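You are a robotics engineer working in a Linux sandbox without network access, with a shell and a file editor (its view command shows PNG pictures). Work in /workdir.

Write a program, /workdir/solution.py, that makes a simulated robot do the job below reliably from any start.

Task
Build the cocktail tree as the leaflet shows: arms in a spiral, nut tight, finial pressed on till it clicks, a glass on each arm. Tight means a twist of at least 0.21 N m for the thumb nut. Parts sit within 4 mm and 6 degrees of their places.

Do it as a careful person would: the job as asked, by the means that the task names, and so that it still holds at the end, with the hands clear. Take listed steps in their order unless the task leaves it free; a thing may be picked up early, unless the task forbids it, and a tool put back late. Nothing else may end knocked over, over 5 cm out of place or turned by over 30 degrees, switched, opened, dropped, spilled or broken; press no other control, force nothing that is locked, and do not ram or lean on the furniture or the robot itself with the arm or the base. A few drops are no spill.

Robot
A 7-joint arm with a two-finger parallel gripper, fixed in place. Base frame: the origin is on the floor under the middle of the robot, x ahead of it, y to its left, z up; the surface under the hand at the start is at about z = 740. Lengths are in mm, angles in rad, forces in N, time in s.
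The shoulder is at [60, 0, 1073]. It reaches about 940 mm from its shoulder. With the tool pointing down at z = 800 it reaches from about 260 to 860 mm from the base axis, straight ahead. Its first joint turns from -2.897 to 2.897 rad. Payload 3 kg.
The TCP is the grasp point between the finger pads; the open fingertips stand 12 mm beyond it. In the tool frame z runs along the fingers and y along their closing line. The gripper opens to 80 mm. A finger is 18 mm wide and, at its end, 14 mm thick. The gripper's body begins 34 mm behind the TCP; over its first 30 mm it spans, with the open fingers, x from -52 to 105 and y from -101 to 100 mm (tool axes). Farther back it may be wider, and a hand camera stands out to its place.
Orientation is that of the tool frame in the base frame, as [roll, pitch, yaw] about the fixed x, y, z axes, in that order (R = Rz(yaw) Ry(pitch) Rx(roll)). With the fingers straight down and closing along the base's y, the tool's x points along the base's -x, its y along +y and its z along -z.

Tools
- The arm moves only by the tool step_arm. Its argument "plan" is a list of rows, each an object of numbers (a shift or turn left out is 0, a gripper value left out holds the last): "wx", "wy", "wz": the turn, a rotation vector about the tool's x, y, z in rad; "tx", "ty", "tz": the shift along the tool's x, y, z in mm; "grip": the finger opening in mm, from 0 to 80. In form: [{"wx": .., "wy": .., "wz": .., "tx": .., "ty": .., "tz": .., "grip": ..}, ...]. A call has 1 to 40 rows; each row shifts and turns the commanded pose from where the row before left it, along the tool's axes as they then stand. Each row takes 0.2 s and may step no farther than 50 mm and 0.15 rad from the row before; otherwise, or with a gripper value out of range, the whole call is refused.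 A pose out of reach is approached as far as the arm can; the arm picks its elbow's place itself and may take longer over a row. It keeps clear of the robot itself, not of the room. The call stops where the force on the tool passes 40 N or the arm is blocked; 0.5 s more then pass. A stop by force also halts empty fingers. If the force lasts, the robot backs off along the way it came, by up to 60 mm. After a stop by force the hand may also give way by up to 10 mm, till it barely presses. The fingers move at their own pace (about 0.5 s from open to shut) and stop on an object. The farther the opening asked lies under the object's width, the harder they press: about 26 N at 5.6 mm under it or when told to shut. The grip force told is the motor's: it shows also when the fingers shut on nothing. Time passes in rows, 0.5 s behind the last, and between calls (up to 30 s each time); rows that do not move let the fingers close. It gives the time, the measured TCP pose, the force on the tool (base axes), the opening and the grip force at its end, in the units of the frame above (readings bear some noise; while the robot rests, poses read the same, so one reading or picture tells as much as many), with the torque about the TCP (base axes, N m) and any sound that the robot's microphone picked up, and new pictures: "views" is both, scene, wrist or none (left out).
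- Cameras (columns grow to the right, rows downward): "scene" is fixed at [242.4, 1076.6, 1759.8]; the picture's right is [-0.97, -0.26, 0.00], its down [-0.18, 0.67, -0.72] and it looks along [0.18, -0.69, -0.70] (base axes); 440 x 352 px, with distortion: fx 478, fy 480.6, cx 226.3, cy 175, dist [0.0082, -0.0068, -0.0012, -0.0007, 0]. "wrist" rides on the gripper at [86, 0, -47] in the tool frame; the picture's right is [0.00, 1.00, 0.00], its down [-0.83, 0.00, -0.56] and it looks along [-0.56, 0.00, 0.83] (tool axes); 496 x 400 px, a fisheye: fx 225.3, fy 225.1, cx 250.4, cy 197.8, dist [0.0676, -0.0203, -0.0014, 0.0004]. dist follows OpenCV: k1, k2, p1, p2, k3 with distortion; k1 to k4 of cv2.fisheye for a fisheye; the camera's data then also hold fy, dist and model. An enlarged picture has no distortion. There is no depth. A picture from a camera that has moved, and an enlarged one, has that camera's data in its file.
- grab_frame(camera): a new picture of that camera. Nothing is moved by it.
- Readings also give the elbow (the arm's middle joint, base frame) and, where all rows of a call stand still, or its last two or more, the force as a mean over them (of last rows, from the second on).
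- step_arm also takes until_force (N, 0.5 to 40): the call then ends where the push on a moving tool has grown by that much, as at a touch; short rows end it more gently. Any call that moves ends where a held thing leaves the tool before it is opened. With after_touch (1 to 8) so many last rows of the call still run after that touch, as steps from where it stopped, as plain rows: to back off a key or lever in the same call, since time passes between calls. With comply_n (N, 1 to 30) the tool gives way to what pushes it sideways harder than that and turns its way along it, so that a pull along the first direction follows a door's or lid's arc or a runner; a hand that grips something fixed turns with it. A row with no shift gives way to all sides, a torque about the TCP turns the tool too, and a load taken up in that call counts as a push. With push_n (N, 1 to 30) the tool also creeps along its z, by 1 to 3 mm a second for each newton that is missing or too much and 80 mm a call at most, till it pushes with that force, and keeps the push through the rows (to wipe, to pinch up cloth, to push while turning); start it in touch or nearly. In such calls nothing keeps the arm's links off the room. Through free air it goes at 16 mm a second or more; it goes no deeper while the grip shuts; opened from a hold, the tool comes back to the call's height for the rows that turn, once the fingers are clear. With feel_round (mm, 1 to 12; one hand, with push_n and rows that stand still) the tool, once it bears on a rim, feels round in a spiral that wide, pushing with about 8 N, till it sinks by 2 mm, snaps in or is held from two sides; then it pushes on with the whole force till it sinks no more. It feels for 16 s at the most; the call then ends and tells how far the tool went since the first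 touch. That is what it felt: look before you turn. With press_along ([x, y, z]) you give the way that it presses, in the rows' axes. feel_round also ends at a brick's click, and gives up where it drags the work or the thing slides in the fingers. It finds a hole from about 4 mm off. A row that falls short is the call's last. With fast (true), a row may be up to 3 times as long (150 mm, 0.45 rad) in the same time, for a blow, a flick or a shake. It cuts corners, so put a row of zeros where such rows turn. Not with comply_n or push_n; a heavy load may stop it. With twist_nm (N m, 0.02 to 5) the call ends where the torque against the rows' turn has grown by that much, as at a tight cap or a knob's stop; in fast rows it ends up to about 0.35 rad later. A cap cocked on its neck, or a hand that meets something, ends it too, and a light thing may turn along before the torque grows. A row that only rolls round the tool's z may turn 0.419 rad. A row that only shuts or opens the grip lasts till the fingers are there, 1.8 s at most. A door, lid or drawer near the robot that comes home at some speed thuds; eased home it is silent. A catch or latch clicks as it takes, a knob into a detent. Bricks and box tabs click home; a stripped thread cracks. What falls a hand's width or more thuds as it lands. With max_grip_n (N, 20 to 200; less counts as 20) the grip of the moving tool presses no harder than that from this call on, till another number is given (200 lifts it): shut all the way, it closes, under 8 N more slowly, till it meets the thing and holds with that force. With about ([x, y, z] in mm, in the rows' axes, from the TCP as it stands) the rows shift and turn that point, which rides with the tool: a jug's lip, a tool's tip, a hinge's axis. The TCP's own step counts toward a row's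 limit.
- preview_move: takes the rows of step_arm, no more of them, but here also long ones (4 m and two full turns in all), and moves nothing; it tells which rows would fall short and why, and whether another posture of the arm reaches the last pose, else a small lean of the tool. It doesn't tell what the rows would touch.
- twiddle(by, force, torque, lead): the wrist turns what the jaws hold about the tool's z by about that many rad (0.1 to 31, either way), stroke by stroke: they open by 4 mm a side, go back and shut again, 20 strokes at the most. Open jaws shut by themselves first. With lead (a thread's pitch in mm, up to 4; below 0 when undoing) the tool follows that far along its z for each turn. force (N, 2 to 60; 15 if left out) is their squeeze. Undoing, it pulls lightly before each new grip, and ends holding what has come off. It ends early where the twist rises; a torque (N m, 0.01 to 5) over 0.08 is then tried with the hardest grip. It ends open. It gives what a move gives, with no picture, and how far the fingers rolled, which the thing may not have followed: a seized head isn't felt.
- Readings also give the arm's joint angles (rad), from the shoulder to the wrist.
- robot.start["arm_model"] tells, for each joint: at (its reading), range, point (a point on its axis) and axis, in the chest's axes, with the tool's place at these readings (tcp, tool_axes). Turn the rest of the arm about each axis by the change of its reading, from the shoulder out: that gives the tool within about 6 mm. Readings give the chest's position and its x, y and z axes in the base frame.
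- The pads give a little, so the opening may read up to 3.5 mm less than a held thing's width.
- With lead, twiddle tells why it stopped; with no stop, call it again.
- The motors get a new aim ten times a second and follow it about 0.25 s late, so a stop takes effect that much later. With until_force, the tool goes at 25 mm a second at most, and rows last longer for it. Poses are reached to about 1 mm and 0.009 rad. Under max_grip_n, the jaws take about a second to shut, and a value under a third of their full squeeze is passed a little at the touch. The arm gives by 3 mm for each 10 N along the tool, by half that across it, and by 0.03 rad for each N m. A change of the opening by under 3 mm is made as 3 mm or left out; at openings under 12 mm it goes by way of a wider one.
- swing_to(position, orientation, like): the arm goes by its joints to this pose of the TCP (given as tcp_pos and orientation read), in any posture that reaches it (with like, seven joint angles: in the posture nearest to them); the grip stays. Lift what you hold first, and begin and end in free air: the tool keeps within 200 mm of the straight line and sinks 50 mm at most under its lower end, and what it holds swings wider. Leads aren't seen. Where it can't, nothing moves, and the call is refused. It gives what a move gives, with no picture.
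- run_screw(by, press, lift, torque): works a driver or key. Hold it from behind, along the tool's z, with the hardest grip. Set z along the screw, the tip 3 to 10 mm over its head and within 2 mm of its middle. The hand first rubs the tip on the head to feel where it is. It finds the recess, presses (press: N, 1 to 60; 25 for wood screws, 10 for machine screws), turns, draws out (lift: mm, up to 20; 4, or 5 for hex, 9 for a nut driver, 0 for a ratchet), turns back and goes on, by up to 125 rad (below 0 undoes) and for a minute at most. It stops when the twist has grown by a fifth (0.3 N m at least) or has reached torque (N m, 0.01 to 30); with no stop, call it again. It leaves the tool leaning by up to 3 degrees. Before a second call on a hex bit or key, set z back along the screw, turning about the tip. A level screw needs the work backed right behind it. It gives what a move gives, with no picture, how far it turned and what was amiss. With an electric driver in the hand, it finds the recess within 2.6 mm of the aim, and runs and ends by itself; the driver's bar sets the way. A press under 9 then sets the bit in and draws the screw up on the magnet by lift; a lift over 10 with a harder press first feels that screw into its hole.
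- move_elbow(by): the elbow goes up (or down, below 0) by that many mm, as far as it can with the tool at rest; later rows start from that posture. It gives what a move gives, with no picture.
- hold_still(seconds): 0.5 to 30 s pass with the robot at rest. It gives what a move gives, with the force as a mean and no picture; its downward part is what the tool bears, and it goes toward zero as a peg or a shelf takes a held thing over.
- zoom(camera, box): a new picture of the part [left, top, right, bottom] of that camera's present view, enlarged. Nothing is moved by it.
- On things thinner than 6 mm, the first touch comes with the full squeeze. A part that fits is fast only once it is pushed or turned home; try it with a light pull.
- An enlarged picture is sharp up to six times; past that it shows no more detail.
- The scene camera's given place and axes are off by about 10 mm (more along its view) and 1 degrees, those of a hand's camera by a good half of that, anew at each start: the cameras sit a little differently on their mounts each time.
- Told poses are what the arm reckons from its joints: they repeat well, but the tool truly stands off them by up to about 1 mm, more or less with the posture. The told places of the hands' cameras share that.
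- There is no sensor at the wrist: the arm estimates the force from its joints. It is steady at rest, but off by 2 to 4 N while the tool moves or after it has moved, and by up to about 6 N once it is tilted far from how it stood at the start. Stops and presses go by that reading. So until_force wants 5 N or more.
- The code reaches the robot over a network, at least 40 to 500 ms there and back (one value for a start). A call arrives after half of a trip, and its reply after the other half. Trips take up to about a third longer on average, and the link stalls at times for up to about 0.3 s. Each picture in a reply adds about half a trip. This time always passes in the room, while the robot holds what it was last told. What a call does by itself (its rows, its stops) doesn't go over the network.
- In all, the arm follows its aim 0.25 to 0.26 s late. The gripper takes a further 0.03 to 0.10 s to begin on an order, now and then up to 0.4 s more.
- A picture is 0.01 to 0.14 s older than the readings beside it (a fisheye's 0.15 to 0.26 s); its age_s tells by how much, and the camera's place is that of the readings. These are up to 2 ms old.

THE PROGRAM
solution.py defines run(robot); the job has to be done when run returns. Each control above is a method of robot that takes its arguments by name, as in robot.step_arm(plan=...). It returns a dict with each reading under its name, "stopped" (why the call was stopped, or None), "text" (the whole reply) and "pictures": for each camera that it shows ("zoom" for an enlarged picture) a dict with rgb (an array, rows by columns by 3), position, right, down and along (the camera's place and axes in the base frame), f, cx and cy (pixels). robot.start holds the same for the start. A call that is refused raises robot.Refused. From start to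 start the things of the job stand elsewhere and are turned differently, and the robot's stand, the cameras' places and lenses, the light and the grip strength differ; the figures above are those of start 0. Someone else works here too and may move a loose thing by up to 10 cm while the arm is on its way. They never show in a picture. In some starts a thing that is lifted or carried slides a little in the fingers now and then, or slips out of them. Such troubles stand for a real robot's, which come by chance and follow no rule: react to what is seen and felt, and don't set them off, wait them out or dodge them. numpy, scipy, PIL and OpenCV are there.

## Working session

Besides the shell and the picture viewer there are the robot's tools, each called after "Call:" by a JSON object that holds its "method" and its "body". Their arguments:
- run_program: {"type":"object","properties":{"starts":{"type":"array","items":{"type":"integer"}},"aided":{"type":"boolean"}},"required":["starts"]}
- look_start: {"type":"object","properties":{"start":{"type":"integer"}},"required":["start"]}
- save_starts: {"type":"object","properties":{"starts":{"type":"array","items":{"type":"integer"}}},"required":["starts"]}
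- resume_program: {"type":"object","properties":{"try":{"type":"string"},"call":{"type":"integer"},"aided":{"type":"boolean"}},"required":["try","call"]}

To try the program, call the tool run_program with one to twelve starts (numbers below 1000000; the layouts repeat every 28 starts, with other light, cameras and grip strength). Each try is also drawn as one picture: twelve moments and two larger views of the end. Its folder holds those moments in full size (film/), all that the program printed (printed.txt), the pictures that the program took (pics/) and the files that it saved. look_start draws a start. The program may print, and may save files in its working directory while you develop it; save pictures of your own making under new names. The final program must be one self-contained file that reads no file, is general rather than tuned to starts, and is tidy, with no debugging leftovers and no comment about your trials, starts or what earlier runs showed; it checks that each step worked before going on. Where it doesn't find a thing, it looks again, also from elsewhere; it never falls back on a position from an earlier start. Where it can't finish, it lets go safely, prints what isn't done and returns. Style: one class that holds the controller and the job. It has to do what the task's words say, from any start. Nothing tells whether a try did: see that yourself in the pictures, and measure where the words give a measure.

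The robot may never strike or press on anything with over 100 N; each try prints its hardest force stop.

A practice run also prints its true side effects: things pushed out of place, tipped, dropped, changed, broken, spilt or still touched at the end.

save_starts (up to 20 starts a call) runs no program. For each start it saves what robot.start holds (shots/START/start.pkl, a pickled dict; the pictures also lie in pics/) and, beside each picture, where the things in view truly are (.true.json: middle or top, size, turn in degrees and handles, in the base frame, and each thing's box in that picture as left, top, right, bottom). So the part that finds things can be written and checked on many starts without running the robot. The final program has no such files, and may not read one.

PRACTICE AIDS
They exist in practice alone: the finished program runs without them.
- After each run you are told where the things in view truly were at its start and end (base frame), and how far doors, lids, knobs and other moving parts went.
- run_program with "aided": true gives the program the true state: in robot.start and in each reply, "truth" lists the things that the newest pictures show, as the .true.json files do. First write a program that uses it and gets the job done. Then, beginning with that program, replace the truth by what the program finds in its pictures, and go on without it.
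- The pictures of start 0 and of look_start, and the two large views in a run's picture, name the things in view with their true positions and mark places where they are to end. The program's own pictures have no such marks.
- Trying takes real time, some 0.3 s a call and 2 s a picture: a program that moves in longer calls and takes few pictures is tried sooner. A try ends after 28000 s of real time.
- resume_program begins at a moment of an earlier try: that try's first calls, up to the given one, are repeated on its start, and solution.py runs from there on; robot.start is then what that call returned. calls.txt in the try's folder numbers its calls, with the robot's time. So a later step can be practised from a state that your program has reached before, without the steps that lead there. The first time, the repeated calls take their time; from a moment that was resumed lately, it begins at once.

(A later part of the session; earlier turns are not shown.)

Call:
{"method": "resume_program", "body": {"try": "062_start2873", "call": 494}}

```text
start 2873: the program ran to its end; ended at 1068 s after 36 calls; force stops 0; side effects: none; picture: runs/065_start2873/film.png
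truly, at the start (base frame, mm): tree arm middle [163.0, 692.0, 746.0], turned -165.0 degrees; banded shooter glass middle [731.0, 86.0, 768.0], turned 117.0 degrees; tree spacer middle [507.0, 206.0, 747.0], turned -138.0 degrees; tree arm middle [296.0, 341.0, 746.0], turned 14.0 degrees; banded shooter glass middle [425.0, 178.0, 768.0], turned -4.0 degrees; tree spacer middle [589.0, 22.0, 747.0], turned 8.0 degrees; tree arm middle [196.0, 521.0, 746.0], turned -15.0 degrees; banded shooter glass middle [659.0, -53.0, 768.0], turned -71.0 degrees; tree spacer middle [706.0, 200.0, 747.0], turned 125.0 degrees; tree arm middle [473.0, 776.0, 746.0], turned -175.0 degrees; banded shooter glass middle [521.0, 147.0, 768.0], turned -80.0 degrees; tree spacer middle [492.0, 59.0, 747.0], turned 87.0 degrees; tree arm middle [400.0, 629.0, 746.0], turned 15.0 degrees; banded shooter glass middle [637.0, 160.0, 768.0], turned 10.0 degrees; tree spacer middle [775.0, 170.0, 747.0], turned 152.0 degrees; tree arm middle [397.0, 495.0, 746.0], turned 164.0 degrees
truly, at the end (base frame, mm): tree arm middle [426.0, 343.0, 906.0], turned 179.0 degrees; banded shooter glass middle [521.0, 419.0, 879.0], turned 177.0 degrees; tree spacer middle [477.0, 342.0, 893.0], turned -159.0 degrees; tree arm middle [452.0, 298.0, 776.0], turned -120.0 degrees; banded shooter glass middle [521.0, 263.0, 827.0], turned 12.0 degrees; tree spacer middle [477.0, 342.0, 841.0], turned -134.0 degrees; tree arm middle [527.0, 342.0, 828.0], turned -1.0 degrees; banded shooter glass middle [434.0, 421.0, 905.0], turned 78.0 degrees; tree spacer middle [477.0, 342.0, 789.0], turned -127.0 degrees; tree arm middle [452.0, 386.0, 880.0], turned 119.0 degrees; banded shooter glass middle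 [567.0, 341.0, 853.0], turned 86.0 degrees; tree spacer middle [477.0, 342.0, 815.0], turned 10.0 degrees; tree arm middle [502.0, 386.0, 854.0], turned 60.0 degrees; banded shooter glass middle [432.0, 265.0, 801.0], turned -2.0 degrees; tree spacer middle [476.0, 342.0, 867.0], turned -15.0 degrees; tree arm middle [502.0, 298.0, 802.0], turned -60.0 degrees
528 DONE ('glass', 5)
```

Call:
{"method": "resume_program", "body": {"try": "055_start2853", "call": 21}}

```text
start 2853: the program crashed; ended at 229 s after 144 calls; force stops 0; side effects: none; picture: runs/066_start2853/film.png
truly, at the start (base frame, mm): tree arm middle [100.0, 696.0, 746.0], turned 87.0 degrees; banded shooter glass middle [638.0, 31.0, 768.0], turned -96.0 degrees; tree spacer middle [602.0, -122.0, 747.0], turned 131.0 degrees; tree arm middle [273.0, 343.0, 746.0], turned -61.0 degrees; banded shooter glass middle [510.0, 4.0, 768.0], turned -3.0 degrees; tree spacer middle [642.0, 171.0, 747.0], turned 36.0 degrees; tree arm middle [199.0, 511.0, 746.0], turned -142.0 degrees; banded shooter glass middle [735.0, -76.0, 768.0], turned -22.0 degrees; tree spacer middle [319.0, 208.0, 747.0], turned -63.0 degrees; tree arm middle [280.0, 772.0, 746.0], turned -85.0 degrees; banded shooter glass middle [476.0, 124.0, 768.0], turned -79.0 degrees; tree spacer middle [539.0, 173.0, 747.0], turned 77.0 degrees; tree arm middle [406.0, 706.0, 746.0], turned 21.0 degrees; banded shooter glass middle [387.0, 156.0, 768.0], turned 126.0 degrees; tree spacer middle [492.0, -88.0, 747.0], turned 110.0 degrees; tree arm middle [388.0, 566.0, 746.0], turned 63.0 degrees
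truly, at the end (base frame, mm): tree arm middle [100.0, 696.0, 746.0], turned 87.0 degrees; banded shooter glass middle [638.0, 31.0, 768.0], turned -96.0 degrees; tree arm middle [402.0, 298.0, 774.0], turned -120.0 degrees; banded shooter glass middle [510.0, 4.0, 768.0], turned -3.0 degrees; tree spacer middle [642.0, 171.0, 747.0], turned 36.0 degrees; tree arm middle [199.0, 511.0, 746.0], turned -142.0 degrees; banded shooter glass middle [735.0, -76.0, 768.0], turned -22.0 degrees; tree spacer middle [427.0, 342.0, 790.0], turned -20.0 degrees; tree arm middle [280.0, 772.0, 746.0], turned -85.0 degrees; banded shooter glass middle [476.0, 124.0, 768.0], turned -79.0 degrees; tree spacer middle [539.0, 173.0, 747.0], turned 77.0 degrees; tree arm middle [406.0, 706.0, 746.0], turned 21.0 degrees; banded shooter glass middle [387.0, 156.0, 768.0], turned 126.0 degrees; tree spacer middle [492.0, -88.0, 747.0], turned 110.0 degrees; tree arm middle [388.0, 566.0, 746.0], turned 63.0 degrees; banded shooter glass middle [711.0, 97.0, 768.0], turned -178.0 degrees
49 DONE ('arm', 0)
71 DONE ('spacer', 0)
79 REACHED nut
84 Setback: the arm was stopped on its way.
87 Setback: the arm was stopped on its way.
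90 Setback: the arm was stopped on its way.
93 Setback: the arm was stopped on its way.
96 Setback: the arm was stopped on its way.
99 Setback: the arm was stopped on its way.
102 Setback: the arm was stopped on its way.
105 Setback: the arm was stopped on its way.
108 Setback: the arm was stopped on its way.
111 Setback: the arm was stopped on its way.
114 Setback: the arm was stopped on its way.
117 Setback: the arm was stopped on its way.
120 Setback: the arm was stopped on its way.
123 Setback: the arm was stopped on its way.
123 FAILED the arm was stopped on its way
126 Setback: the arm was stopped on its way.
129 Setback: the arm was stopped on its way.
132 Setback: the arm was stopped on its way.
135 Setback: the arm was stopped on its way.
138 Setback: the arm was stopped on its way.
141 Setback: the arm was stopped on its way.
144 Setback: the arm was stopped on its way.
147 Setback: the arm was stopped on its way.
150 Setback: the arm was stopped on its way.
153 Setback: the arm was stopped on its way.
156 Setback: the arm was stopped on its way.
159 Setback: the arm was stopped on its way.
162 Setback: the arm was stopped on its way.
165 Setback: the arm was stopped on its way.
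Traceback (most recent call last):
  File "solution.py", line 1995, in run
    j.persist(j.recover); j.persist(j.withdraw)
                          ~~~~~~~~~^^^^^^^^^^^^
  File "solution.py", line 1945, in _p
    r=_persist(self,action,*a)
  File "solution.py", line 1858, in persist
    raise RuntimeError(reason)
RuntimeError: the arm was stopped on its way
```

```bash
cd /workdir && cp dev/final_h.py solution.py && for s in 2873 2853; do d=$(ls -d runs/*_start$s | tail -1); echo $d; grep -E '^(>>|LOOK)|step_aside' $d/log.txt | cut -c1-125 | tail -34; done
```

```text
runs/065_start2873
LOOK glass again=False share 0.56 at [912.8  164.74] tipped 0
499 t1010 travel<step_aside<measure p[866.9, 89.1, 854.5] F[1.2, 2.5, 0.5] Mz-0.12 g67.9 e-33 q[ 0.2  0.3 -1.2]  
LOOK glass again=True share 0.67 at [913.45 166.03] tipped 0
LOOK glass again=False share 0.48 at [913.01 165.66] tipped 0
LOOK glass again=False share 0.75 at [747.14  27.88] tipped 0
>> 528 DONE ('glass', 5)
runs/066_start2853
LOOK nut again=True share 0.95 at [366.8   81.54] tipped 0
LOOK nut again=False share 0.99 at [367.66  81.26] tipped 0
>> 79 REACHED nut
LOOK finial again=False share 0.87 at [309.95 114.51] tipped 0
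84 t158 travel<step_aside<measure p[330.3, 74.7, 854.0] F[-1.1, 0.1, 0.3] Mz-0.06 g60.2 e-30 q[ 2.7 -2.4  0.5]  ['out of reac
>> 84 Setback: the arm was stopped on its way.
>> 87 Setback: the arm was stopped on its way.
>> 90 Setback: the arm was stopped on its way.
>> 93 Setback: the arm was stopped on its way.
>> 96 Setback: the arm was stopped on its way.
>> 99 Setback: the arm was stopped on its way.
>> 102 Setback: the arm was stopped on its way.
>> 105 Setback: the arm was stopped on its way.
>> 108 Setback: the arm was stopped on its way.
>> 111 Setback: the arm was stopped on its way.
>> 114 Setback: the arm was stopped on its way.
>> 117 Setback: the arm was stopped on its way.
>> 120 Setback: the arm was stopped on its way.
>> 123 Setback: the arm was stopped on its way.
>> 123 FAILED the arm was stopped on its way
>> 126 Setback: the arm was stopped on its way.
>> 129 Setback: the arm was stopped on its way.
>> 132 Setback: the arm was stopped on its way.
>> 135 Setback: the arm was stopped on its way.
>> 138 Setback: the arm was stopped on its way.
>> 141 Setback: the arm was stopped on its way.
>> 144 Setback: the arm was stopped on its way.
>> 147 Setback: the arm was stopped on its way.
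>> 150 Setback: the arm was stopped on its way.
>> 153 Setback: the arm was stopped on its way.
>> 156 Setback: the arm was stopped on its way.
>> 159 Setback: the arm was stopped on its way.
>> 162 Setback: the arm was stopped on its way.
>> 165 Setback: the arm was stopped on its way.
```

```bash
cd /workdir && cmp solution.py dev/final_h.py; grep -E '^(7[3-9]|8[0-9]|90) |REFUSED' runs/066_start2853/log.txt | sed 's/out of reach, approached as far as the arm can//; s/F\[[^]]*\] Mz[-0-9.]* //' | cut -c1-260 | head -16; grep -E 'LOOK|step_aside' runs/066_start2853/log.txt | sed 's/F\[[^]]*\] Mz[-0-9.]* //' | cut -c1-110 | head -12
```

```text
74 t131 travel<head_for<reach_for p[368.4, 82.6, 822.8] g50.0 e4 q[-0.1  1.1 -2.3]  
76 t134 travel<step_aside<measure p[402.5, 49.6, 855.2] g50.0 e-6 q[-0.1  0.4 -2.6]  
78 t137 travel<head_for<reach_for p[366.8, 79.9, 822.7] g50.0 e9 q[ 0.   0.8 -1.8]  
80 t147 travel<head_for<reach_for p[295.0, 175.8, 915.7] g54.2 e77 q[0.6 0.  2.1]  
82 t150 travel<head_for<reach_for p[290.0, 159.0, 822.4] g60.2 e118 q[ 1.4 -0.1  2.1]  
84 t158 travel<step_aside<measure p[330.3, 74.7, 854.0] g60.2 e-30 q[ 2.7 -2.4  0.5]  [': row 26 (row 26: joint 1, 6 at its end (1 is at the shoulder); short by 4.0 mm and 0.07 rad)']
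85 t159 rise<recover<_p p[328.2, 75.6, 863.8] g60.2 e-28 q[ 2.7 -2.5  0.6]  [': row 1 (row 1: joint 1, 6 at its end (1 is at the shoulder); short by 24.0 mm and 0.017 rad)']
87 t161 travel<unwind<reach_for p[327.5, 75.0, 867.4] g60.2 e-26 q[ 2.7 -2.5  0.6]  [': row 1 (row 1: joint 1, 6 at its end (1 is at the shoulder); short by 20.0 mm and 0.017 rad)']
88 t162 rise<recover<_p p[326.1, 76.1, 873.9] g60.2 e-26 q[ 2.7 -2.5  0.6]  [': row 1 (row 1: joint 1, 6 at its end (1 is at the shoulder); short by 20.0 mm and 0.017 rad)']
90 t163 travel<unwind<reach_for p[325.4, 75.9, 877.3] g60.2 e-25 q[ 2.7 -2.5  0.7]  [': row 1 (row 1: joint 1, 6 at its end (1 is at the shoulder); short by 41.0 mm and 0.035 rad)']
LOOK arm again=False share 0.93 at [247.79 387.23] tipped 0
26 t57 travel<step_aside<measure p[236.9, 348.1, 854.6] g29.7 e0 q[-0.3 -0.  -0.2]  
LOOK arm again=True share 0.89 at [247.8  387.06] tipped 0
LOOK arm again=False share 0.93 at [248.2  386.67] tipped 0
LOOK spacer again=False share 0.93 at [319.35 207.88] tipped 0
54 t100 travel<step_aside<measure p[253.3, 271.7, 855.2] g45.1 e107 q[ 1.4 -0.2  2.1]  
LOOK spacer again=True share 0.95 at [318.88 208.21] tipped 0
LOOK spacer again=False share 0.94 at [319.45 207.32] tipped 0
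LOOK nut again=False share 0.97 at [367.47  81.71] tipped 0
76 t134 travel<step_aside<measure p[402.5, 49.6, 855.2] g50.0 e-6 q[-0.1  0.4 -2.6]  
LOOK nut again=True share 0.95 at [366.8   81.54] tipped 0
LOOK nut again=False share 0.99 at [367.66  81.26] tipped 0
```

```bash
cd /workdir; ls; ls dev | head -80; cmp solution.py dev/final_h.py && echo "solution = h"; wc -l dev/final_g.py dev/final_h.py; diff dev/final_g.py dev/final_h.py
```

```text
dev
mont.py
pics
runs
shots
solution.py
src
start0
t.py
v
a1.py
a2.py
a3.py
a4.py
a5.py
a6.py
a7.py
a8.py
a9.py
base.py
c1.py
c2.py
c3.py
c4.py
c5.py
c6.py
c7.py
c8.py
c9.py
cal.pkl
cold.py
collect.py
e1.py
ed.py
exp.py
final_a.py
final_b.py
final_c.py
final_d.py
final_e.py
final_f.py
final_g.py
final_h.py
fk.py
harness.py
lay.pkl
lg.sh
lint.py
meas.py
mk.py
mkcold.py
mkcold2.py
mklay.py
mkres.py
mos.py
mt.py
off.py
psim.py
rp.py
rs.py
src_021
src_027
src_033
src_044
src_050
src_052
src_055
src_060
src_062
t17.py
t18.py
t19.py
t20.py
t21.py
t22.py
t23.py
t24.py
t25.py
t26.py
t27.py
t28.py
t29.py
tl.py
solution = h
  1866 dev/final_g.py
  1890 dev/final_h.py
  3756 total
673a674,675
>     """Whether two parts claim the same spot; the finial can lie close in under a glass's flare."""
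>     share = 0.6 if {a.kind, b.kind} == {"finial", "glass"} else 0.85
675c677
<     return bool(np.any(apart(a[:, None], b) < 0.85 * (a[:, None, 2] + b[:, 2])))
---
>     return bool(np.any(apart(a[:, None], b) < share * (a[:, None, 2] + b[:, 2])))
1370a1373,1390
>     def step_aside(self, part):
>         """Takes the hand to where its camera sees a part slantwise, and from another side than now."""
>         def sight(position, axes):
>             return position + axes @ CAMERA_PLACE - part.place
> 
>         def merit(pose):
>             new = sight(pose[0], hand_axes(*pose[1:]))
>             change = np.linalg.norm(unit(new) - unit(sight(self.aim, self.axes)))
>             return (3 * min(self.clearance(*pose, self.gap, columns), 15) + 40 * min(change, 0.55)
>                     - 25 * screened(part.place + new, part.place + 8 * UP, columns, 6.0) - abs(pose[1] - self.yaw))
> 
>         columns = self.obstacles(part)
>         pose = max(((at_height(part.place - back * heading(yaw), TABLE + 115), yaw, tilt)
>                     for yaw in workable(ALL_ROUND, part.place) for back, tilt in ((40, 0.0), (50, 0.3), (90, 0.4))),
>                    key=merit)
>         if self.clearance(*pose, self.gap, columns) > LEAST_CLEARANCE:
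>             self.travel(*pose)
> 
1372c1392
<         """Corrects a loose part's record by a close look."""
---
>         """Corrects a loose part's record by a close look, and by one from elsewhere if the first is unclear."""
1374,1380c1394,1404
<         fit = locate_part(self.look_at_part(part.kind, *frame_of(part), slack), part)
<         confirms = part.exact and fit.tipped == part.tipped and apart(fit.place, part.place) < 3
<         if fit.share < LEAST_SHARE[part.kind] - 0.12 * confirms:
<             part.score, part.exact = 0.0, False
<             self.doubted.append(part)
<             raise RuntimeError(f"the {part.kind} is not where it seemed")
<         vars(part).update(vars(new_part(part.kind, fit.place, fit.angle, tipped=fit.tipped, exact=True)))
---
>         for again in (False, True):
>             if again:
>                 self.step_aside(part)
>             fit = locate_part(self.look_at_part(part.kind, *frame_of(part), slack), part)
>             confirms = part.exact and fit.tipped == part.tipped and apart(fit.place, part.place) < 3
>             if fit.share >= LEAST_SHARE[part.kind] - 0.12 * confirms:
>                 vars(part).update(vars(new_part(part.kind, fit.place, fit.angle, tipped=fit.tipped, exact=True)))
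>                 return
>         part.score, part.exact = 0.0, False
>         self.doubted.append(part)
>         raise RuntimeError(f"the {part.kind} is not where it seemed")
1413c1437
<         self.move(grasp.position + 0.7 * grasp.hover, grasp.yaw, grasp.tilt, grip=grasp.opening)
---
>         self.move(grasp.position + grasp.hover, grasp.yaw, grasp.tilt, grip=grasp.opening)
```

```bash
cd /workdir; cp dev/final_g.py solution.py; sed -n 1,420p src/e_ctl.py
```

```text
class CocktailTree:
    """The controller and the job. A setback raises RuntimeError, and the step is tried anew."""

    def __init__(self, robot):
        self.robot = robot
        self.reply = robot.start
        self.lens = robot.start["pictures"]["wrist"]
        self.tint = table_tint(self.lens["rgb"])
        self.mount = np.zeros(6)
        self.foot = self.room = None
        self.first_angle = 0.0
        self.parts, self.doubted, self.balked, self.built = [], [], [], []
        self.held = None
        self.at_tree = self.clicked = self.fell_short = False
        joints = self.reply["joint angles"]
        self.yaw = joints[0] + joints[2] - joints[6]
        self.adopt_pose()

    # ---------------------------------------------------------------- motion

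    @property
    def tcp(self):
        return np.array(self.reply["tcp_pos"], float)

    @property
    def gap(self):
        return self.reply["finger_gap"]

    def call(self, control, **arguments):
        self.reply = getattr(self.robot, control)(**arguments)
        self.clicked |= any(note.startswith("heard") and ("snap" in note or "click" in note)
                            for note in self.reply["text"].splitlines())
        return self.reply

    def adopt_pose(self):
        """Takes the measured pose for the commanded one, as the arm does after a stop."""
        self.aim, self.axes = self.tcp, read_axes(self.reply)
        self.yaw += wrap(bearing(self.axes[:, 1]) - PI / 2 - self.yaw)
        self.tilt = np.arctan2(self.axes[:, 2] @ heading(self.yaw), -self.axes[2, 2])

    def rows_through(self, poses, step):
        """Rows that lead through (position, yaw, tilt) poses; the aim goes to the last."""
        rows = []
        for pose in poses:
            start = np.r_[self.aim, self.yaw, self.tilt]
            way = np.r_[pose] - start
            count = int(max(1, np.ceil(np.linalg.norm(way[:3]) / step), np.ceil(np.hypot(*way[3:]) / 0.13)))
            for i in range(1, count + 1):
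                *position, self.yaw, self.tilt = start + way * i / count
                axes = hand_axes(self.yaw, self.tilt)
                shift = (position - self.aim) @ self.axes
                spin = Rotation.from_matrix(self.axes.T @ axes).as_rotvec()
                rows.append(dict(zip(("tx", "ty", "tz", "wx", "wy", "wz"), map(float, (*shift, *spin)))))
                self.aim, self.axes = np.array(position), axes
        return rows

    def follow(self, poses, step=45.0, grip=None, **options):
        """Moves through the poses and tells whether the hand got to the last."""
        rows = self.rows_through(poses, step)
        if grip is not None:
            rows[0]["grip"] = float(grip)
        for first in range(0, len(rows), 40):
            reply = self.call("step_arm", plan=rows[first:first + 40], **options)
            self.fell_short = "out of reach" in reply["text"]
            if reply["stopped"] or self.fell_short:
                self.adopt_pose()
                return False
        return True

    def move(self, position, yaw=None, tilt=None, **options):
        pose = position, self.yaw if yaw is None else yaw, self.tilt if tilt is None else tilt
        return self.follow([pose], **options)

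    def rise(self, height, **options):
        return self.move(self.aim + height * UP, **options)

    def lower_to(self, z, force=8.0):
        """Goes straight down to a height; tells whether it got there without a touch."""
        return self.move(at_height(self.aim, z), step=5.0, until_force=force)

    def settle(self, position, yaw, tilt, point=np.zeros(3)):
        """Eases the hand to a pose close by, and works off the arm's own error at a point of the tool frame."""
        goal = position + hand_axes(yaw, tilt) @ point
        free = self.move(position, yaw, tilt, **({"until_force": 12} if position[2] < self.aim[2] - 8 else {}))
        for _ in range(2):
            miss = goal - self.tcp - read_axes(self.reply) @ point
            if free and np.linalg.norm(miss[:2]) > 0.55:
                free = self.move(self.aim + 0.7 * miss.clip(-2, 2))
        self.check_hold()
        if not free:
            raise RuntimeError("the hand met something at the tree")

        self.call("step_arm", plan=[{"grip": float(opening)}])

    def load(self):
        """The held part as balls in the tool frame."""
        points = self.held.origin + rims_of(self.held.kind) @ self.held.axes.T
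        return np.column_stack([points, np.zeros(len(points))])

    def body_at(self, position, yaw, tilt, opening, swivel=0.3, loaded=False):
        """The balls of the hand, its load and the forearm at a pose, and the reach to spare."""
        axes = hand_axes(yaw, tilt)
        limbs, spans = zip(*[forearm(position, axes, angle) for angle in (0, -swivel, swivel)])
        carried = [HAND, fingers(opening)] + ([self.load()] if loaded and self.held is not None else [])
        reach = min(STRETCHED - spans[0], apart(position - WRIST_BACK * axes[:, 2], SHOULDER) - FOLDED)
        return np.vstack([placed(np.vstack(carried), position, axes), *limbs]), reach

    def clearance(self, position, yaw, tilt, opening, columns, beneath=False):
        """How far the robot at a pose is from the columns, the room and the ends of its reach."""
        balls, reach = self.body_at(position, yaw, tilt, opening)
        twist = abs(yaw - bearing(position - SHOULDER) - PI / 4)
        return min(column_gaps(columns, balls, beneath).min(), room_gaps(self.room, balls).min() - 6, reach,
                   12 + 30 * max(0.0, 2.9 - twist), 18 + 40 * wrist_bend(position, hand_axes(yaw, tilt)))

    def travel(self, position, yaw, tilt, grip=None):
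        """Goes to a pose in an arc about the robot, away from the walls and over all that stands in the way."""
        self.raise_elbow()
        columns = self.obstacles()
        opening = max(self.gap, grip or 0)
        ends = np.array([[apart(p, SHOULDER), bearing(p - SHOULDER), p[2], *angles]
                         for p, *angles in ((self.aim, self.yaw, self.tilt), (position, yaw, tilt))])
        swing = np.hypot(yaw - self.yaw, tilt - self.tilt)
        count = int(np.ceil(max(apart(self.aim, position) / 36, swing / 0.125, 1)))
        poses = []
        for i, (radius, azimuth, z, *angles) in enumerate(np.linspace(*ends, count + 1)):
            point = round_robot(radius, azimuth, z)
            for _ in range(30):
                balls, reach = self.body_at(point, *angles, opening, 0.6, True)
                if i in (0, count) or (room_gaps(self.room, balls).min() > 25 and reach > 0):
                    break
                inward = round_robot(400, bearing(self.foot - SHOULDER), z) - point
                point = point + 8 * unit(inward)
            poses.append((point + max(0.0, clear_lift(columns, balls)) * UP, *angles))
        heights = ndimage.maximum_filter1d([pose[0][2] for pose in poses], 3)
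        poses = [(at_height(point, z), *angles) for (point, *angles), z in zip(poses, heights)]
        arrived = self.follow(poses + [(position, yaw, tilt)], grip=grip)
        self.check_hold()
        if not arrived:
            raise RuntimeError("the arm was stopped on its way")
        self.raise_elbow()

    def raise_elbow(self):
        """Brings the elbow back over the line to the hand if it has wandered aside."""
        if abs((self.reply["elbow"] - SHOULDER) @ heading(bearing(self.aim - SHOULDER) + PI / 2)) > 120:
            self.call("move_elbow", by=200)
            self.adopt_pose()
        if np.linalg.norm(self.aim - self.tcp) > 2.0:
            self.adopt_pose()

    def unwind(self, stuck=False):
        """Undoes a twist of the upper arm or the wrist by a swing high above the table.

        A shoulder that has turned right round comes back only while the upper arm swings from behind it to the front.
        """
        here, middle = bearing(self.aim - SHOULDER), bearing(self.foot - SHOULDER)
        close_by = round_robot(np.clip(apart(self.aim, SHOULDER), 420, 520), here, TABLE + 310)
        inner, outer = (round_robot(radius, middle, TABLE + 350) for radius in (510, 595))
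        for start, end, yaw in ((close_by, close_by, np.clip(self.yaw, here - 1.5, here + 3.0)),
                                (inner, outer, middle + PI / 4)):
            joints = self.reply["joint angles"]
            if abs(joints[2]) < 0.8 and abs(joints[4]) < 2.0 and not stuck:
                return
            try:
                self.travel(start, yaw, 0.0)
            except RuntimeError:
                if not self.fell_short or self.aim[2] < TABLE + 150:
                    raise
            azimuth, orientation = bearing(end - SHOULDER), Rotation.from_matrix(hand_axes(yaw, 0.0)).as_euler("xyz")
            try:
                self.call("swing_to", position=end.tolist(), orientation=orientation.tolist(),
                          like=np.array([azimuth, 0.0, 0.0, 2.3, 0.0, 0.9, azimuth - yaw]).tolist())
            except self.robot.Refused:
                continue
            self.yaw, stuck = yaw, False
            self.adopt_pose()
            self.check_hold()

    # ---------------------------------------------------------------- seeing

    def view_of(self, picture):
        told = np.array(picture["position"], float), picture_axes(picture)
        tool = told[1] @ CAMERA_AXES.T
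        rgb = picture["rgb"].astype(np.float32)
        view = Record(told=told, tool=tool, tcp=told[0] - tool @ CAMERA_PLACE, gap=self.gap, rgb=rgb,
                      tone=cv2.GaussianBlur(np.sqrt(rgb), (0, 0), 0.8),
                      focus=np.array([picture["f"], picture.get("fy", picture["f"])]),
                      centre=np.array([picture["cx"], picture["cy"]]),
                      dist=picture["dist"] if picture.get("model") == "fisheye" else None)
        return mounted(view, self.mount)

    def look(self):
        return self.view_of(self.robot.grab_frame(camera="wrist")["pictures"]["wrist"])

    def look_closely(self, *balls):
        """An enlarged picture that holds the balls, each a centre and a radius."""
        tool = read_axes(self.reply)
        lens = self.view_of(self.lens)
        lens.eye, lens.axes = posed(self.tcp + tool @ CAMERA_PLACE, tool @ CAMERA_AXES, self.mount)
        rim = np.vstack([lens.axes.T[:2], -lens.axes.T[:2]])
        pixels = project(lens, np.vstack([centre + radius * rim for centre, radius in balls]))
        size = np.array(lens.rgb.shape[1::-1])
        middle = (pixels.min(0) + pixels.max(0)) / 2
        half = np.clip(np.ptp(pixels, axis=0) / 2, 38, 150)
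        middle = np.clip(middle, half, size - half)
        box = [int(edge) for edge in (*(middle - half), *(middle + half))]
        return self.view_of(self.robot.zoom(camera="wrist", box=box)["pictures"]["zoom"])

    def look_at_part(self, kind, origin, axes, slack):
        """An enlarged picture of a part at a pose, with some room about it."""
        radius, height = BULK[kind]
        if kind == "arm":
            return self.look_closely((origin + axes @ [0, 0, 6], HUB_RADIUS + slack),
                                     (origin + axes @ [ARM_SPAN, 0, 6], CUP_RADIUS + slack))
        middle = origin + (kind != "finial") * height / 2 * axes[:, 2]
        return self.look_closely((middle, np.hypot(radius, height / 2) + slack))

    def bring_camera(self, point, back, z, yaw, tilt):
        """Takes the camera to a level distance behind a point, with the TCP at a height."""
        eye = hand_axes(yaw, tilt) @ posed(CAMERA_PLACE, CAMERA_AXES, self.mount)[0]
        self.travel(at_height(point - back * heading(yaw) - eye, z), yaw, tilt)

    def take_stock(self):
        view = self.look()
        kind, _ = STEPS[min(len(self.built), len(STEPS) - 1)]
        lost = kind if sum(not part.tipped for part in self.loose(kind)) < self.needed(kind) else None
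        for part in self.parts:
            part.score *= self.needed(part.kind) > 0
        self.parts = spot_parts(view, self.tint, self.room, self.tree(self.built), self.parts, lost)
        return view

    # -------------------------------------------------- the tree and the table

    def seat(self, kind, tier):
        """Where a part belongs on the tree."""
        angle = self.first_angle + tier * 2 * PI / TIERS
        place = self.foot + (COLLAR_TOP + tier * (ARM_HEIGHT + SPACER_HEIGHT)) * UP
        shift = {"arm": 0 * UP, "spacer": ARM_HEIGHT * UP, "nut": ARM_HEIGHT * UP,
                 "finial": (TABLE + FINIAL_HOME - BALL_RADIUS - place[2]) * UP,
                 "glass": ARM_SPAN * heading(angle) + CUP_FLOOR * UP}[kind]
        return new_part(kind, place + shift, angle)

    def tree(self, steps):
        """The columns of the tree with these steps done."""
        x, y, _ = self.foot
        return np.vstack([[x, y, FOOT_RADIUS, TABLE + FOOT_EDGE + 6, TABLE],
                          [x, y, HUB_RADIUS, TABLE + STUD_TOP, TABLE],
                          *[columns_of(self.seat(*step)) for step in steps]])

    def tree_arms(self):
        return np.vstack([columns_of(self.seat("arm", tier)) for tier in range(TIERS)])

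    def obstacles(self, *besides):
        parts = [part for part in self.parts if not any(part is other for other in besides)]
        return np.vstack([self.tree(self.built), *map(columns_of, parts)])

    def crowded(self, kind, columns):
        """The columns, and those of the tree as it will be when the last part of a kind is due."""
        last = max(i for i, step in enumerate(STEPS) if step[0] == kind)
        return np.vstack([columns, self.tree(STEPS[:last])])

    def find_foot(self):
        """Spots the tree's foot, from further places if need be."""
        foot = spot_foot(self.view_of(self.lens), self.tint)
        self.move(at_height(self.aim, max(self.aim[2], TABLE + 310)))
        for azimuth in (0.0, 0.4, -0.4, 0.0):
            if foot is None:
                self.move(round_robot(400, azimuth, TABLE + 340), azimuth, -0.2)
                foot = spot_foot(self.look(), self.tint)
        if foot is None:
            raise RuntimeError("the tree's foot is not in sight")
        self.foot = foot
        self.room = Record(origin=foot, axes=turn(bearing(foot - SHOULDER) * UP), low=[-200, -320], high=[200, 320],
                           walls=[], leaflet=None)
        self.unwind()

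    def calibrate(self):
        """Finds how the camera sits on its mount, and the foot's exact place, from all round the foot."""
        azimuth = bearing(self.foot - SHOULDER)
        views = []
        for spin, back, height in ((-1.7, 95, 270), (0, 12, 260), (0, 130, 320), (1.7, 95, 270), (2.6, 10, 260)):
            self.bring_camera(self.foot, back, TABLE + height, azimuth + spin, 0.0)
            views.append(self.look_closely((self.foot + 8 * UP, 90), (self.foot + 190 * UP, 30)))
        mount, foot, agreeing = fit_mount(views, self.foot)
        if agreeing < 4:
            self.foot = foot if agreeing > 1 else self.foot
            raise RuntimeError("the pictures of the foot do not agree")
        self.mount, self.foot = mount, foot

    def read_hexagon(self):
        """Lets the first arm point along that flat of the pole which best faces the robot."""
        home = bearing(SHOULDER - self.foot)
        self.bring_camera(self.foot, 0, TABLE + STUD_TOP + 70, self.yaw, -0.2)
        view = self.look_closely((self.foot + HEX_TOP * UP, 15))
        fit = locate([view], pole_outline, self.foot, LEVEL, [4, 4, 0.2, 0, 0, 0.55], 0.45, 7)
        if fit.share < 0.62:
            self.bring_camera(self.foot, 0, self.aim[2], workable(self.yaw + 1.2, self.foot), -0.2)
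            raise RuntimeError("the pole's flats are not to be seen")
        self.first_angle = home + wrap(bearing(fit.axes[:, 0]) - home, PI / 3)

    def refind_tree(self):
        """Finds the tree's place and turn anew, in case it has been moved."""
        self.bring_camera(self.foot, 40, TABLE + 310, workable(self.yaw + 0.8, self.foot), 0.0)
        view = self.look_closely((self.foot, 180))
        rim = locate([view], foot_outline, self.foot, LEVEL, [112, 112, 0.5, 0, 0, 0], 4.0)
        if rim.share > 0.5:
            self.foot = at_height(rim.origin, TABLE)
        arms = [self.seat(*step) for step in self.built if step[0] == "arm"]
        if not arms:
            return self.read_hexagon()
        fit = locate([view], arm_outline, *frame_of(arms[-1]), [3, 3, 3, 0, 0.05, 0.8], 2.0, 80)
        if fit.share > 0.45:
            self.first_angle += wrap(bearing(fit.axes[:, 0]) - arms[-1].angle)

    def look_out(self, along, across, yaw):
        """Takes stock from high above a place that is given in the table's frame."""
        room = self.room
        point = room.origin + room.axes @ [along, np.clip(across, room.low[1] + 180, room.high[1] - 180), 0]
        point = round_robot(min(apart(point, SHOULDER), 680), bearing(point - SHOULDER), TABLE + 310)
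        self.travel(point, bearing(room.axes[:, 0]) + yaw, -0.3, grip=80)
        return self.take_stock()

    def survey(self):
        """Charts the room and lists the loose parts."""
        views = []
        for lookout in LOOKOUTS:
            views.append(self.look_out(*lookout))
            if len(views) > 1:
                self.room = chart_room(views, self.tint, self.foot)
            if len(views) >= 4 and all(len(self.loose(kind)) >= self.needed(kind) for kind in GRIPS):
                break

    def needed(self, kind):
        return sum(step[0] == kind for step in STEPS[len(self.built):])

    def loose(self, kind):
        """The loose parts of a kind, nearest the tree first; doubtful ones come last."""
        def doubts(part):
            return sum(other.kind == kind and apart(other.place, part.place) < 15 for other in self.doubted)

        parts = [part for part in self.parts if part.kind == kind and doubts(part) < 2]
        return sorted(parts, key=lambda part: (doubts(part), apart(columns_of(part), self.foot).min()))

    def search(self, kind):
        for lookout in LOOKOUTS:
            if len(self.loose(kind)) < self.needed(kind):
                self.look_out(*lookout)
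        if not self.loose(kind):
            self.doubted = []
            raise RuntimeError(f"no {kind} is in sight")

    # ---------------------------------------------------------- taking parts

    def approach(self, position, yaw, tilt, opening, columns, sideways):
        """Where the hand hovers, told from a grasp, and its clearance from there: from above, or in under the arms."""
        if not sideways:
            return 65 * UP, self.clearance(position, yaw, tilt, opening, columns)
        outward = np.sign(heading(yaw) @ (position - self.foot)) * heading(yaw)
        hover = max(45.0, BY_THE_TREE + 10 - apart(position, self.foot)) * outward + 15 * UP
        clearance = self.clearance(position + hover, yaw, tilt, opening, columns)
        for share in np.linspace(0, 0.8, 5):
            if clearance > -12:
                clearance = min(clearance, self.clearance(position + share * hover, yaw, tilt, opening, columns, True))
        return hover, clearance

    def best_grasp(self, part, columns, spare=False, sideways=False, hook=True):
        """The clearest grasp that lets a part go on the tree; a spare grasp only serves to shift it."""
        def rated(rank, yaw, tilt):
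            along, opening, _, tilts = holds[rank]
            position = grip_place(part, along, yaw, tilt) if opening else hook_place(cup_of(part), yaw, tilt)
            hover, clearance = self.approach(position, yaw, tilt, opening, columns, sideways and opening > 0)
            eye = position + hover + hand_axes(yaw, tilt) @ CAMERA_PLACE
            balks = sum(apart(other.position, position) < 15 and np.hypot(other.yaw - yaw, other.tilt - tilt) < 0.4
                        for other in self.balked)
            clearance = min(clearance, 22 - 9 * balks)
            merit = clearance + 100 * min(clearance - LEAST_CLEARANCE, 0)
            merit -= 20 * abs(tilt - tilts[0]) + 1.5 * abs(yaw - self.yaw) + 30 * balks + 10 * rank
            merit -= 25 * screened(eye, part.place + 8 * UP, columns, 6.0)
            merit -= 15 * (crosswise and abs(np.sin(yaw - part.angle)) > 0.3)
            return Record(position=position, yaw=yaw, tilt=tilt, opening=opening, hover=hover,
                          clearance=clearance, spare=spare, rank=rank, merit=merit)

        holds = [hold for hold in holds_of(part, spare) if hook or hold[1] > 0]
        crosswise = spare and part.exact and (part.tipped == 1 or part.kind == "finial")
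        grasps = sorted((rated(rank, yaw, tilt) for rank, (*_, yaws, tilts) in enumerate(holds)
                         for tilt, yaw in product(tilts, workable(part.angle + np.array(yaws), part.place))),
                        key=lambda grasp: -grasp.merit)
        if spare and grasps[0].clearance < LEAST_CLEARANCE:
            grasps += [rated(near.rank, near.yaw + spin, np.clip(near.tilt + lean, min(SPARE_TILTS), max(SPARE_TILTS)))
                       for near, spin, lean in product(grasps[:8], (-0.09, 0, 0.09), (-0.06, 0, 0.06))]
        return max(grasps, key=lambda grasp: grasp.merit)

    def plan_tow(self, arm, hook, columns):
        """The hand's poses that draw an arm along a clear track to where it is easier to take, or None."""
        crowded = self.crowded("arm", columns)
        least_space = min(space_around(arm, self.room, columns), 6)
        least_ease = min(self.best_grasp(arm, crowded).clearance + 15, 10)
        options = []
        for way in heading(arm.angle + np.linspace(-2.5, 2.5, 21)):
            for length in range(15, 181, 15):
                end = towed(arm, length * way)
                space = space_around(end, self.room, columns)
                if space < least_space:
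                    break
                ease = self.best_grasp(end, crowded).clearance if length % 45 == 0 else -np.inf
                if ease > least_ease:
                    options.append((ease + 0.1 * min(space, 80) - 0.02 * length, (length + 5) * way))
        for (_, shift), righting in product(sorted(options, key=lambda option: -option[0])[:15], (1.0, 0.5, 0.0)):
            way = [(cup_of(arm) + share * shift, hook.tilt * (1 - share * righting)) for share in np.arange(1, 6) / 5]
            poses = [(hook_place(point, hook.yaw, tilt), hook.yaw, tilt) for point, tilt in way]
            if all(self.clearance(*pose, 0, columns) > min(hook.clearance - 2, LEAST_CLEARANCE) for pose in poses):
                return poses
        return None

    def spare_grasp(self, part, columns, sideways):
        """The best grasp to shift a part by; hooking an arm serves only if there is a way to draw it."""
        grasp = self.best_grasp(part, columns, True, sideways)
        if not grasp.opening:
            grasp.tow = self.plan_tow(part, grasp, columns)
        return grasp if grasp.opening or grasp.tow else self.best_grasp(part, columns, True, sideways, hook=False)
```

```bash
cd /workdir; cat src/d_room.py
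```

```text
# --------------------------------------------------------------- clearance
# A body is a cloud of balls in the tool frame, as rows of x, y, z and radius.

def block(low, high, pitch=14.0):
    ticks = [np.linspace(a, b, int(np.ceil(abs(b - a) / pitch)) + 1) for a, b in zip(low, high)]
    points = np.stack(np.meshgrid(*ticks), axis=-1).reshape(-1, 3)
    points = points[np.any((points == low) | (points == high), axis=1)]
    return np.column_stack([points, np.zeros(len(points))])


HAND = np.vstack([block((-22, -101, -70), (22, 101, -34)), block((-32, -101, -105), (32, 101, -75), 18),
                  block((-52, -17, -85), (-28, 17, -48)), block((65, -18, -65), (105, 18, -34)),
                  [[35, 0, -55, 10], [50, 0, -52, 10], [0, 0, -130, 46], [0, 0, -165, 46], [0, 0, -215, 50],
                   [0, 0, -250, 48], [-44, -44, -133, 30]]])
# Along the forearm from the wrist, to its left, and radius.
FOREARM_BALLS = np.array([[0, -15, 52], [0, 40, 52], [0, 88, 52], [60, 75, 42],
                          [120, 60, 42], [190, 10, 55], [270, 0, 60]])


def fingers(opening):
    half = opening / 2
    return np.array([[x, side * (half + out), z, 0] for x in (-9, 0, 9) for side in (-1, 1)
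                     for out, z in ((0, 12), (14, 12), (16, -4), (27, -20))])


def forearm(position, axes, swivel):
    """Balls round the wrist and forearm with the elbow swung aside by an angle, and the wrist's span."""
    tool = axes[:, 2]
    flange = position - WRIST_BACK * tool
    elbow = SHOULDER + 300 * UP
    for _ in range(3):
        inward = unit(elbow - flange - tool * (tool @ (elbow - flange)))
        wrist = flange + WRIST_ASIDE * inward
        span = np.linalg.norm(wrist - SHOULDER)
        out, left = (wrist - SHOULDER) / span, heading(bearing(wrist - SHOULDER) + PI / 2)
        cosine = np.clip((span ** 2 + UPPER_ARM ** 2 - FOREARM ** 2) / (2 * span * UPPER_ARM), -1, 1)
        raised = np.cos(swivel) * np.cross(out, left) + np.sin(swivel) * left
        elbow = SHOULDER + UPPER_ARM * (cosine * out + np.sqrt(1 - cosine ** 2) * raised)
    frame = np.array([unit(elbow - wrist), np.cross(tool, inward)])
    return np.column_stack([wrist + FOREARM_BALLS[:, :2] @ frame, FOREARM_BALLS[:, 2]]), span


def wrist_bend(position, axes):
    """The angle by which the hand hangs down from the line of the forearm."""
    flange = position - WRIST_BACK * axes[:, 2] - SHOULDER
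    out = heading(bearing(flange))
    lean = np.arctan2(axes[:, 2] @ out, -axes[2, 2])
    wrist = flange - WRIST_ASIDE * (np.cos(lean) * out + np.sin(lean) * UP)
    span = np.linalg.norm(wrist)
    cosine = np.clip((span ** 2 + FOREARM ** 2 - UPPER_ARM ** 2) / (2 * span * FOREARM), -1, 1)
    return PI - lean - np.arccos(wrist[2] / span) - np.arccos(cosine) - FOREARM_KINK


def rims_of(kind):
    """Points round both ends of a part, in the frame of its outline."""
    radius, height = BULK[kind]
    ends = {"arm": [(HUB_RADIUS, 0), (CUP_RADIUS, 0, ARM_SPAN)],
            "glass": [(GLASS_BASE, 0), (GLASS_RADIUS, GLASS_HEIGHT)],
            "finial": [(BALL_RADIUS, 0), (NECK_RADIUS, -NECK_END)]}.get(kind, [(radius, 0), (radius, height)])
    return np.vstack([ring(*end, count=12)[:, :3] for end in ends])


def placed(balls, position, axes):
    return np.column_stack([position + balls[:, :3] @ axes.T, balls[:, 3]])


def room_gaps(room, balls):
    """How far each ball is from the walls and the leaflet."""
    local = (balls[:, :3] - room.origin) @ room.axes
    gaps = np.full(len(balls), 1000.0)
    for normal, edge in room.walls:
        gaps = np.minimum(gaps, edge - local @ normal)
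    if room.leaflet is not None:
        front, right, left = room.leaflet
        x, y, z = local.T
        before = (front - x) * np.cos(LEAFLET_LEAN) + z * np.sin(LEAFLET_LEAN)
        gaps = np.minimum(gaps, np.max([before, right - y, y - left, z - LEAFLET_TOP], axis=0))
    return gaps - balls[:, 3]


def column_gaps(columns, balls, beneath=False):
    """How far each ball is from the nearest of the columns; the space beneath them may count as free."""
    aside = apart(balls[:, None], columns) - columns[:, 2]
    above = balls[:, None, 2] - columns[:, 3]
    if beneath:
        above = np.maximum(above, columns[:, 4] - balls[:, None, 2])
    gaps = np.where((aside > 0) & (above > 0), np.hypot(aside, above), np.maximum(aside, above))
    return gaps.min(1) - balls[:, 3]


def clear_lift(columns, balls, margin=22.0):
    """How far the balls must rise to pass over the columns, and over a glass anywhere."""
    near = apart(balls[:, None], columns) < columns[:, 2] + balls[:, None, 3] + margin
    tops = np.where(near, columns[:, 3], 0).max(1).clip(TABLE + GLASS_HEIGHT)
    return np.max(tops + margin + balls[:, 3] - balls[:, 2])


def fingertip_height(tilt):
    """The TCP's height above a surface that the fingertips just clear."""
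    return 1.5 + 12 * np.cos(tilt) + 9 * abs(np.sin(tilt))


def grip_place(part, along, yaw, tilt):
    """Where the TCP goes to take a part from the table, at a distance along it from its place."""
    lying = LYING.get((part.kind, part.tipped))
    height = max(lying.height + 3 if part.tipped else GRIPS[part.kind].height, fingertip_height(tilt))
    above = max(0.0, height - (lying.height if part.tipped else BULK[part.kind][1] - 5)) * (part.kind != "arm")
    back = 50.0 if vague(part) and tilt > -0.4 else np.clip(above * np.tan(tilt), -4, 4)
    return part.place + along * heading(part.angle) - back * heading(yaw) + height * UP


def cup_of(arm):
    return arm.place + ARM_SPAN * heading(arm.angle)


def hook_place(cup, yaw, tilt):
    """Where the TCP goes for the shut fingertips to stand in an arm's cup."""
    return cup - 12 * np.sin(tilt) * heading(yaw) + (3.5 + fingertip_height(tilt)) * UP


def towed(arm, shift):
    """An arm as it lies once its cup has been drawn along a straight line, with the hub trailing."""
    way = bearing(shift)
    angle = way + 2 * np.arctan(np.tan(wrap(arm.angle - way) / 2) * np.exp(-np.linalg.norm(shift) / HUB_TRAIL))
    return new_part("arm", cup_of(arm) + shift - ARM_SPAN * heading(angle), angle, exact=True)


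def space_around(part, room, columns):
    """How far a part on the table is from the columns, the walls and the table's edges."""
    balls = columns_of(part)[:, [0, 1, 4, 2]]
    local = ((balls[:, :3] - room.origin) @ room.axes)[:, :2]
    edges = np.minimum(local - room.low, room.high - local).min(1) - balls[:, 3]
    return min(column_gaps(columns, balls, True).min(), room_gaps(room, balls).min(), edges.min())


def vague(part):
    """Whether it is not yet known which way a part lies; the hand then stops short of it, for a look."""
    return (part.kind, part.tipped) in LYING and not part.exact


def holds_of(part, spare):
    """The ways to take a part, each with the distance along it, the opening (0 hooks its cup), yaws and tilts."""
    grip = GRIPS[part.kind]
    if not spare and not vague(part):
        angles = LYING[part.kind, part.tipped] if part.tipped else grip
        return [(ARM_GRIP * (part.kind == "arm"), grip.opening, angles.yaws, angles.tilts)]
    if part.kind == "arm":
        return [(ARM_SPAN, 0, ALL_ROUND, SPARE_TILTS), (HUB_GRIP, grip.opening, [0, PI], SPARE_TILTS),
                (0.0, 48, LENGTHWISE, SPARE_TILTS)]
    if part.kind == "glass" and part.tipped and part.exact:
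        return [(16.0, 80, ALL_ROUND, SPARE_TILTS), (16.0, 60, LENGTHWISE, SPARE_TILTS)]
    return [(0.0, grip.opening + 6 * (spare and part.kind == "finial"), ALL_ROUND, SPARE_TILTS)]
```

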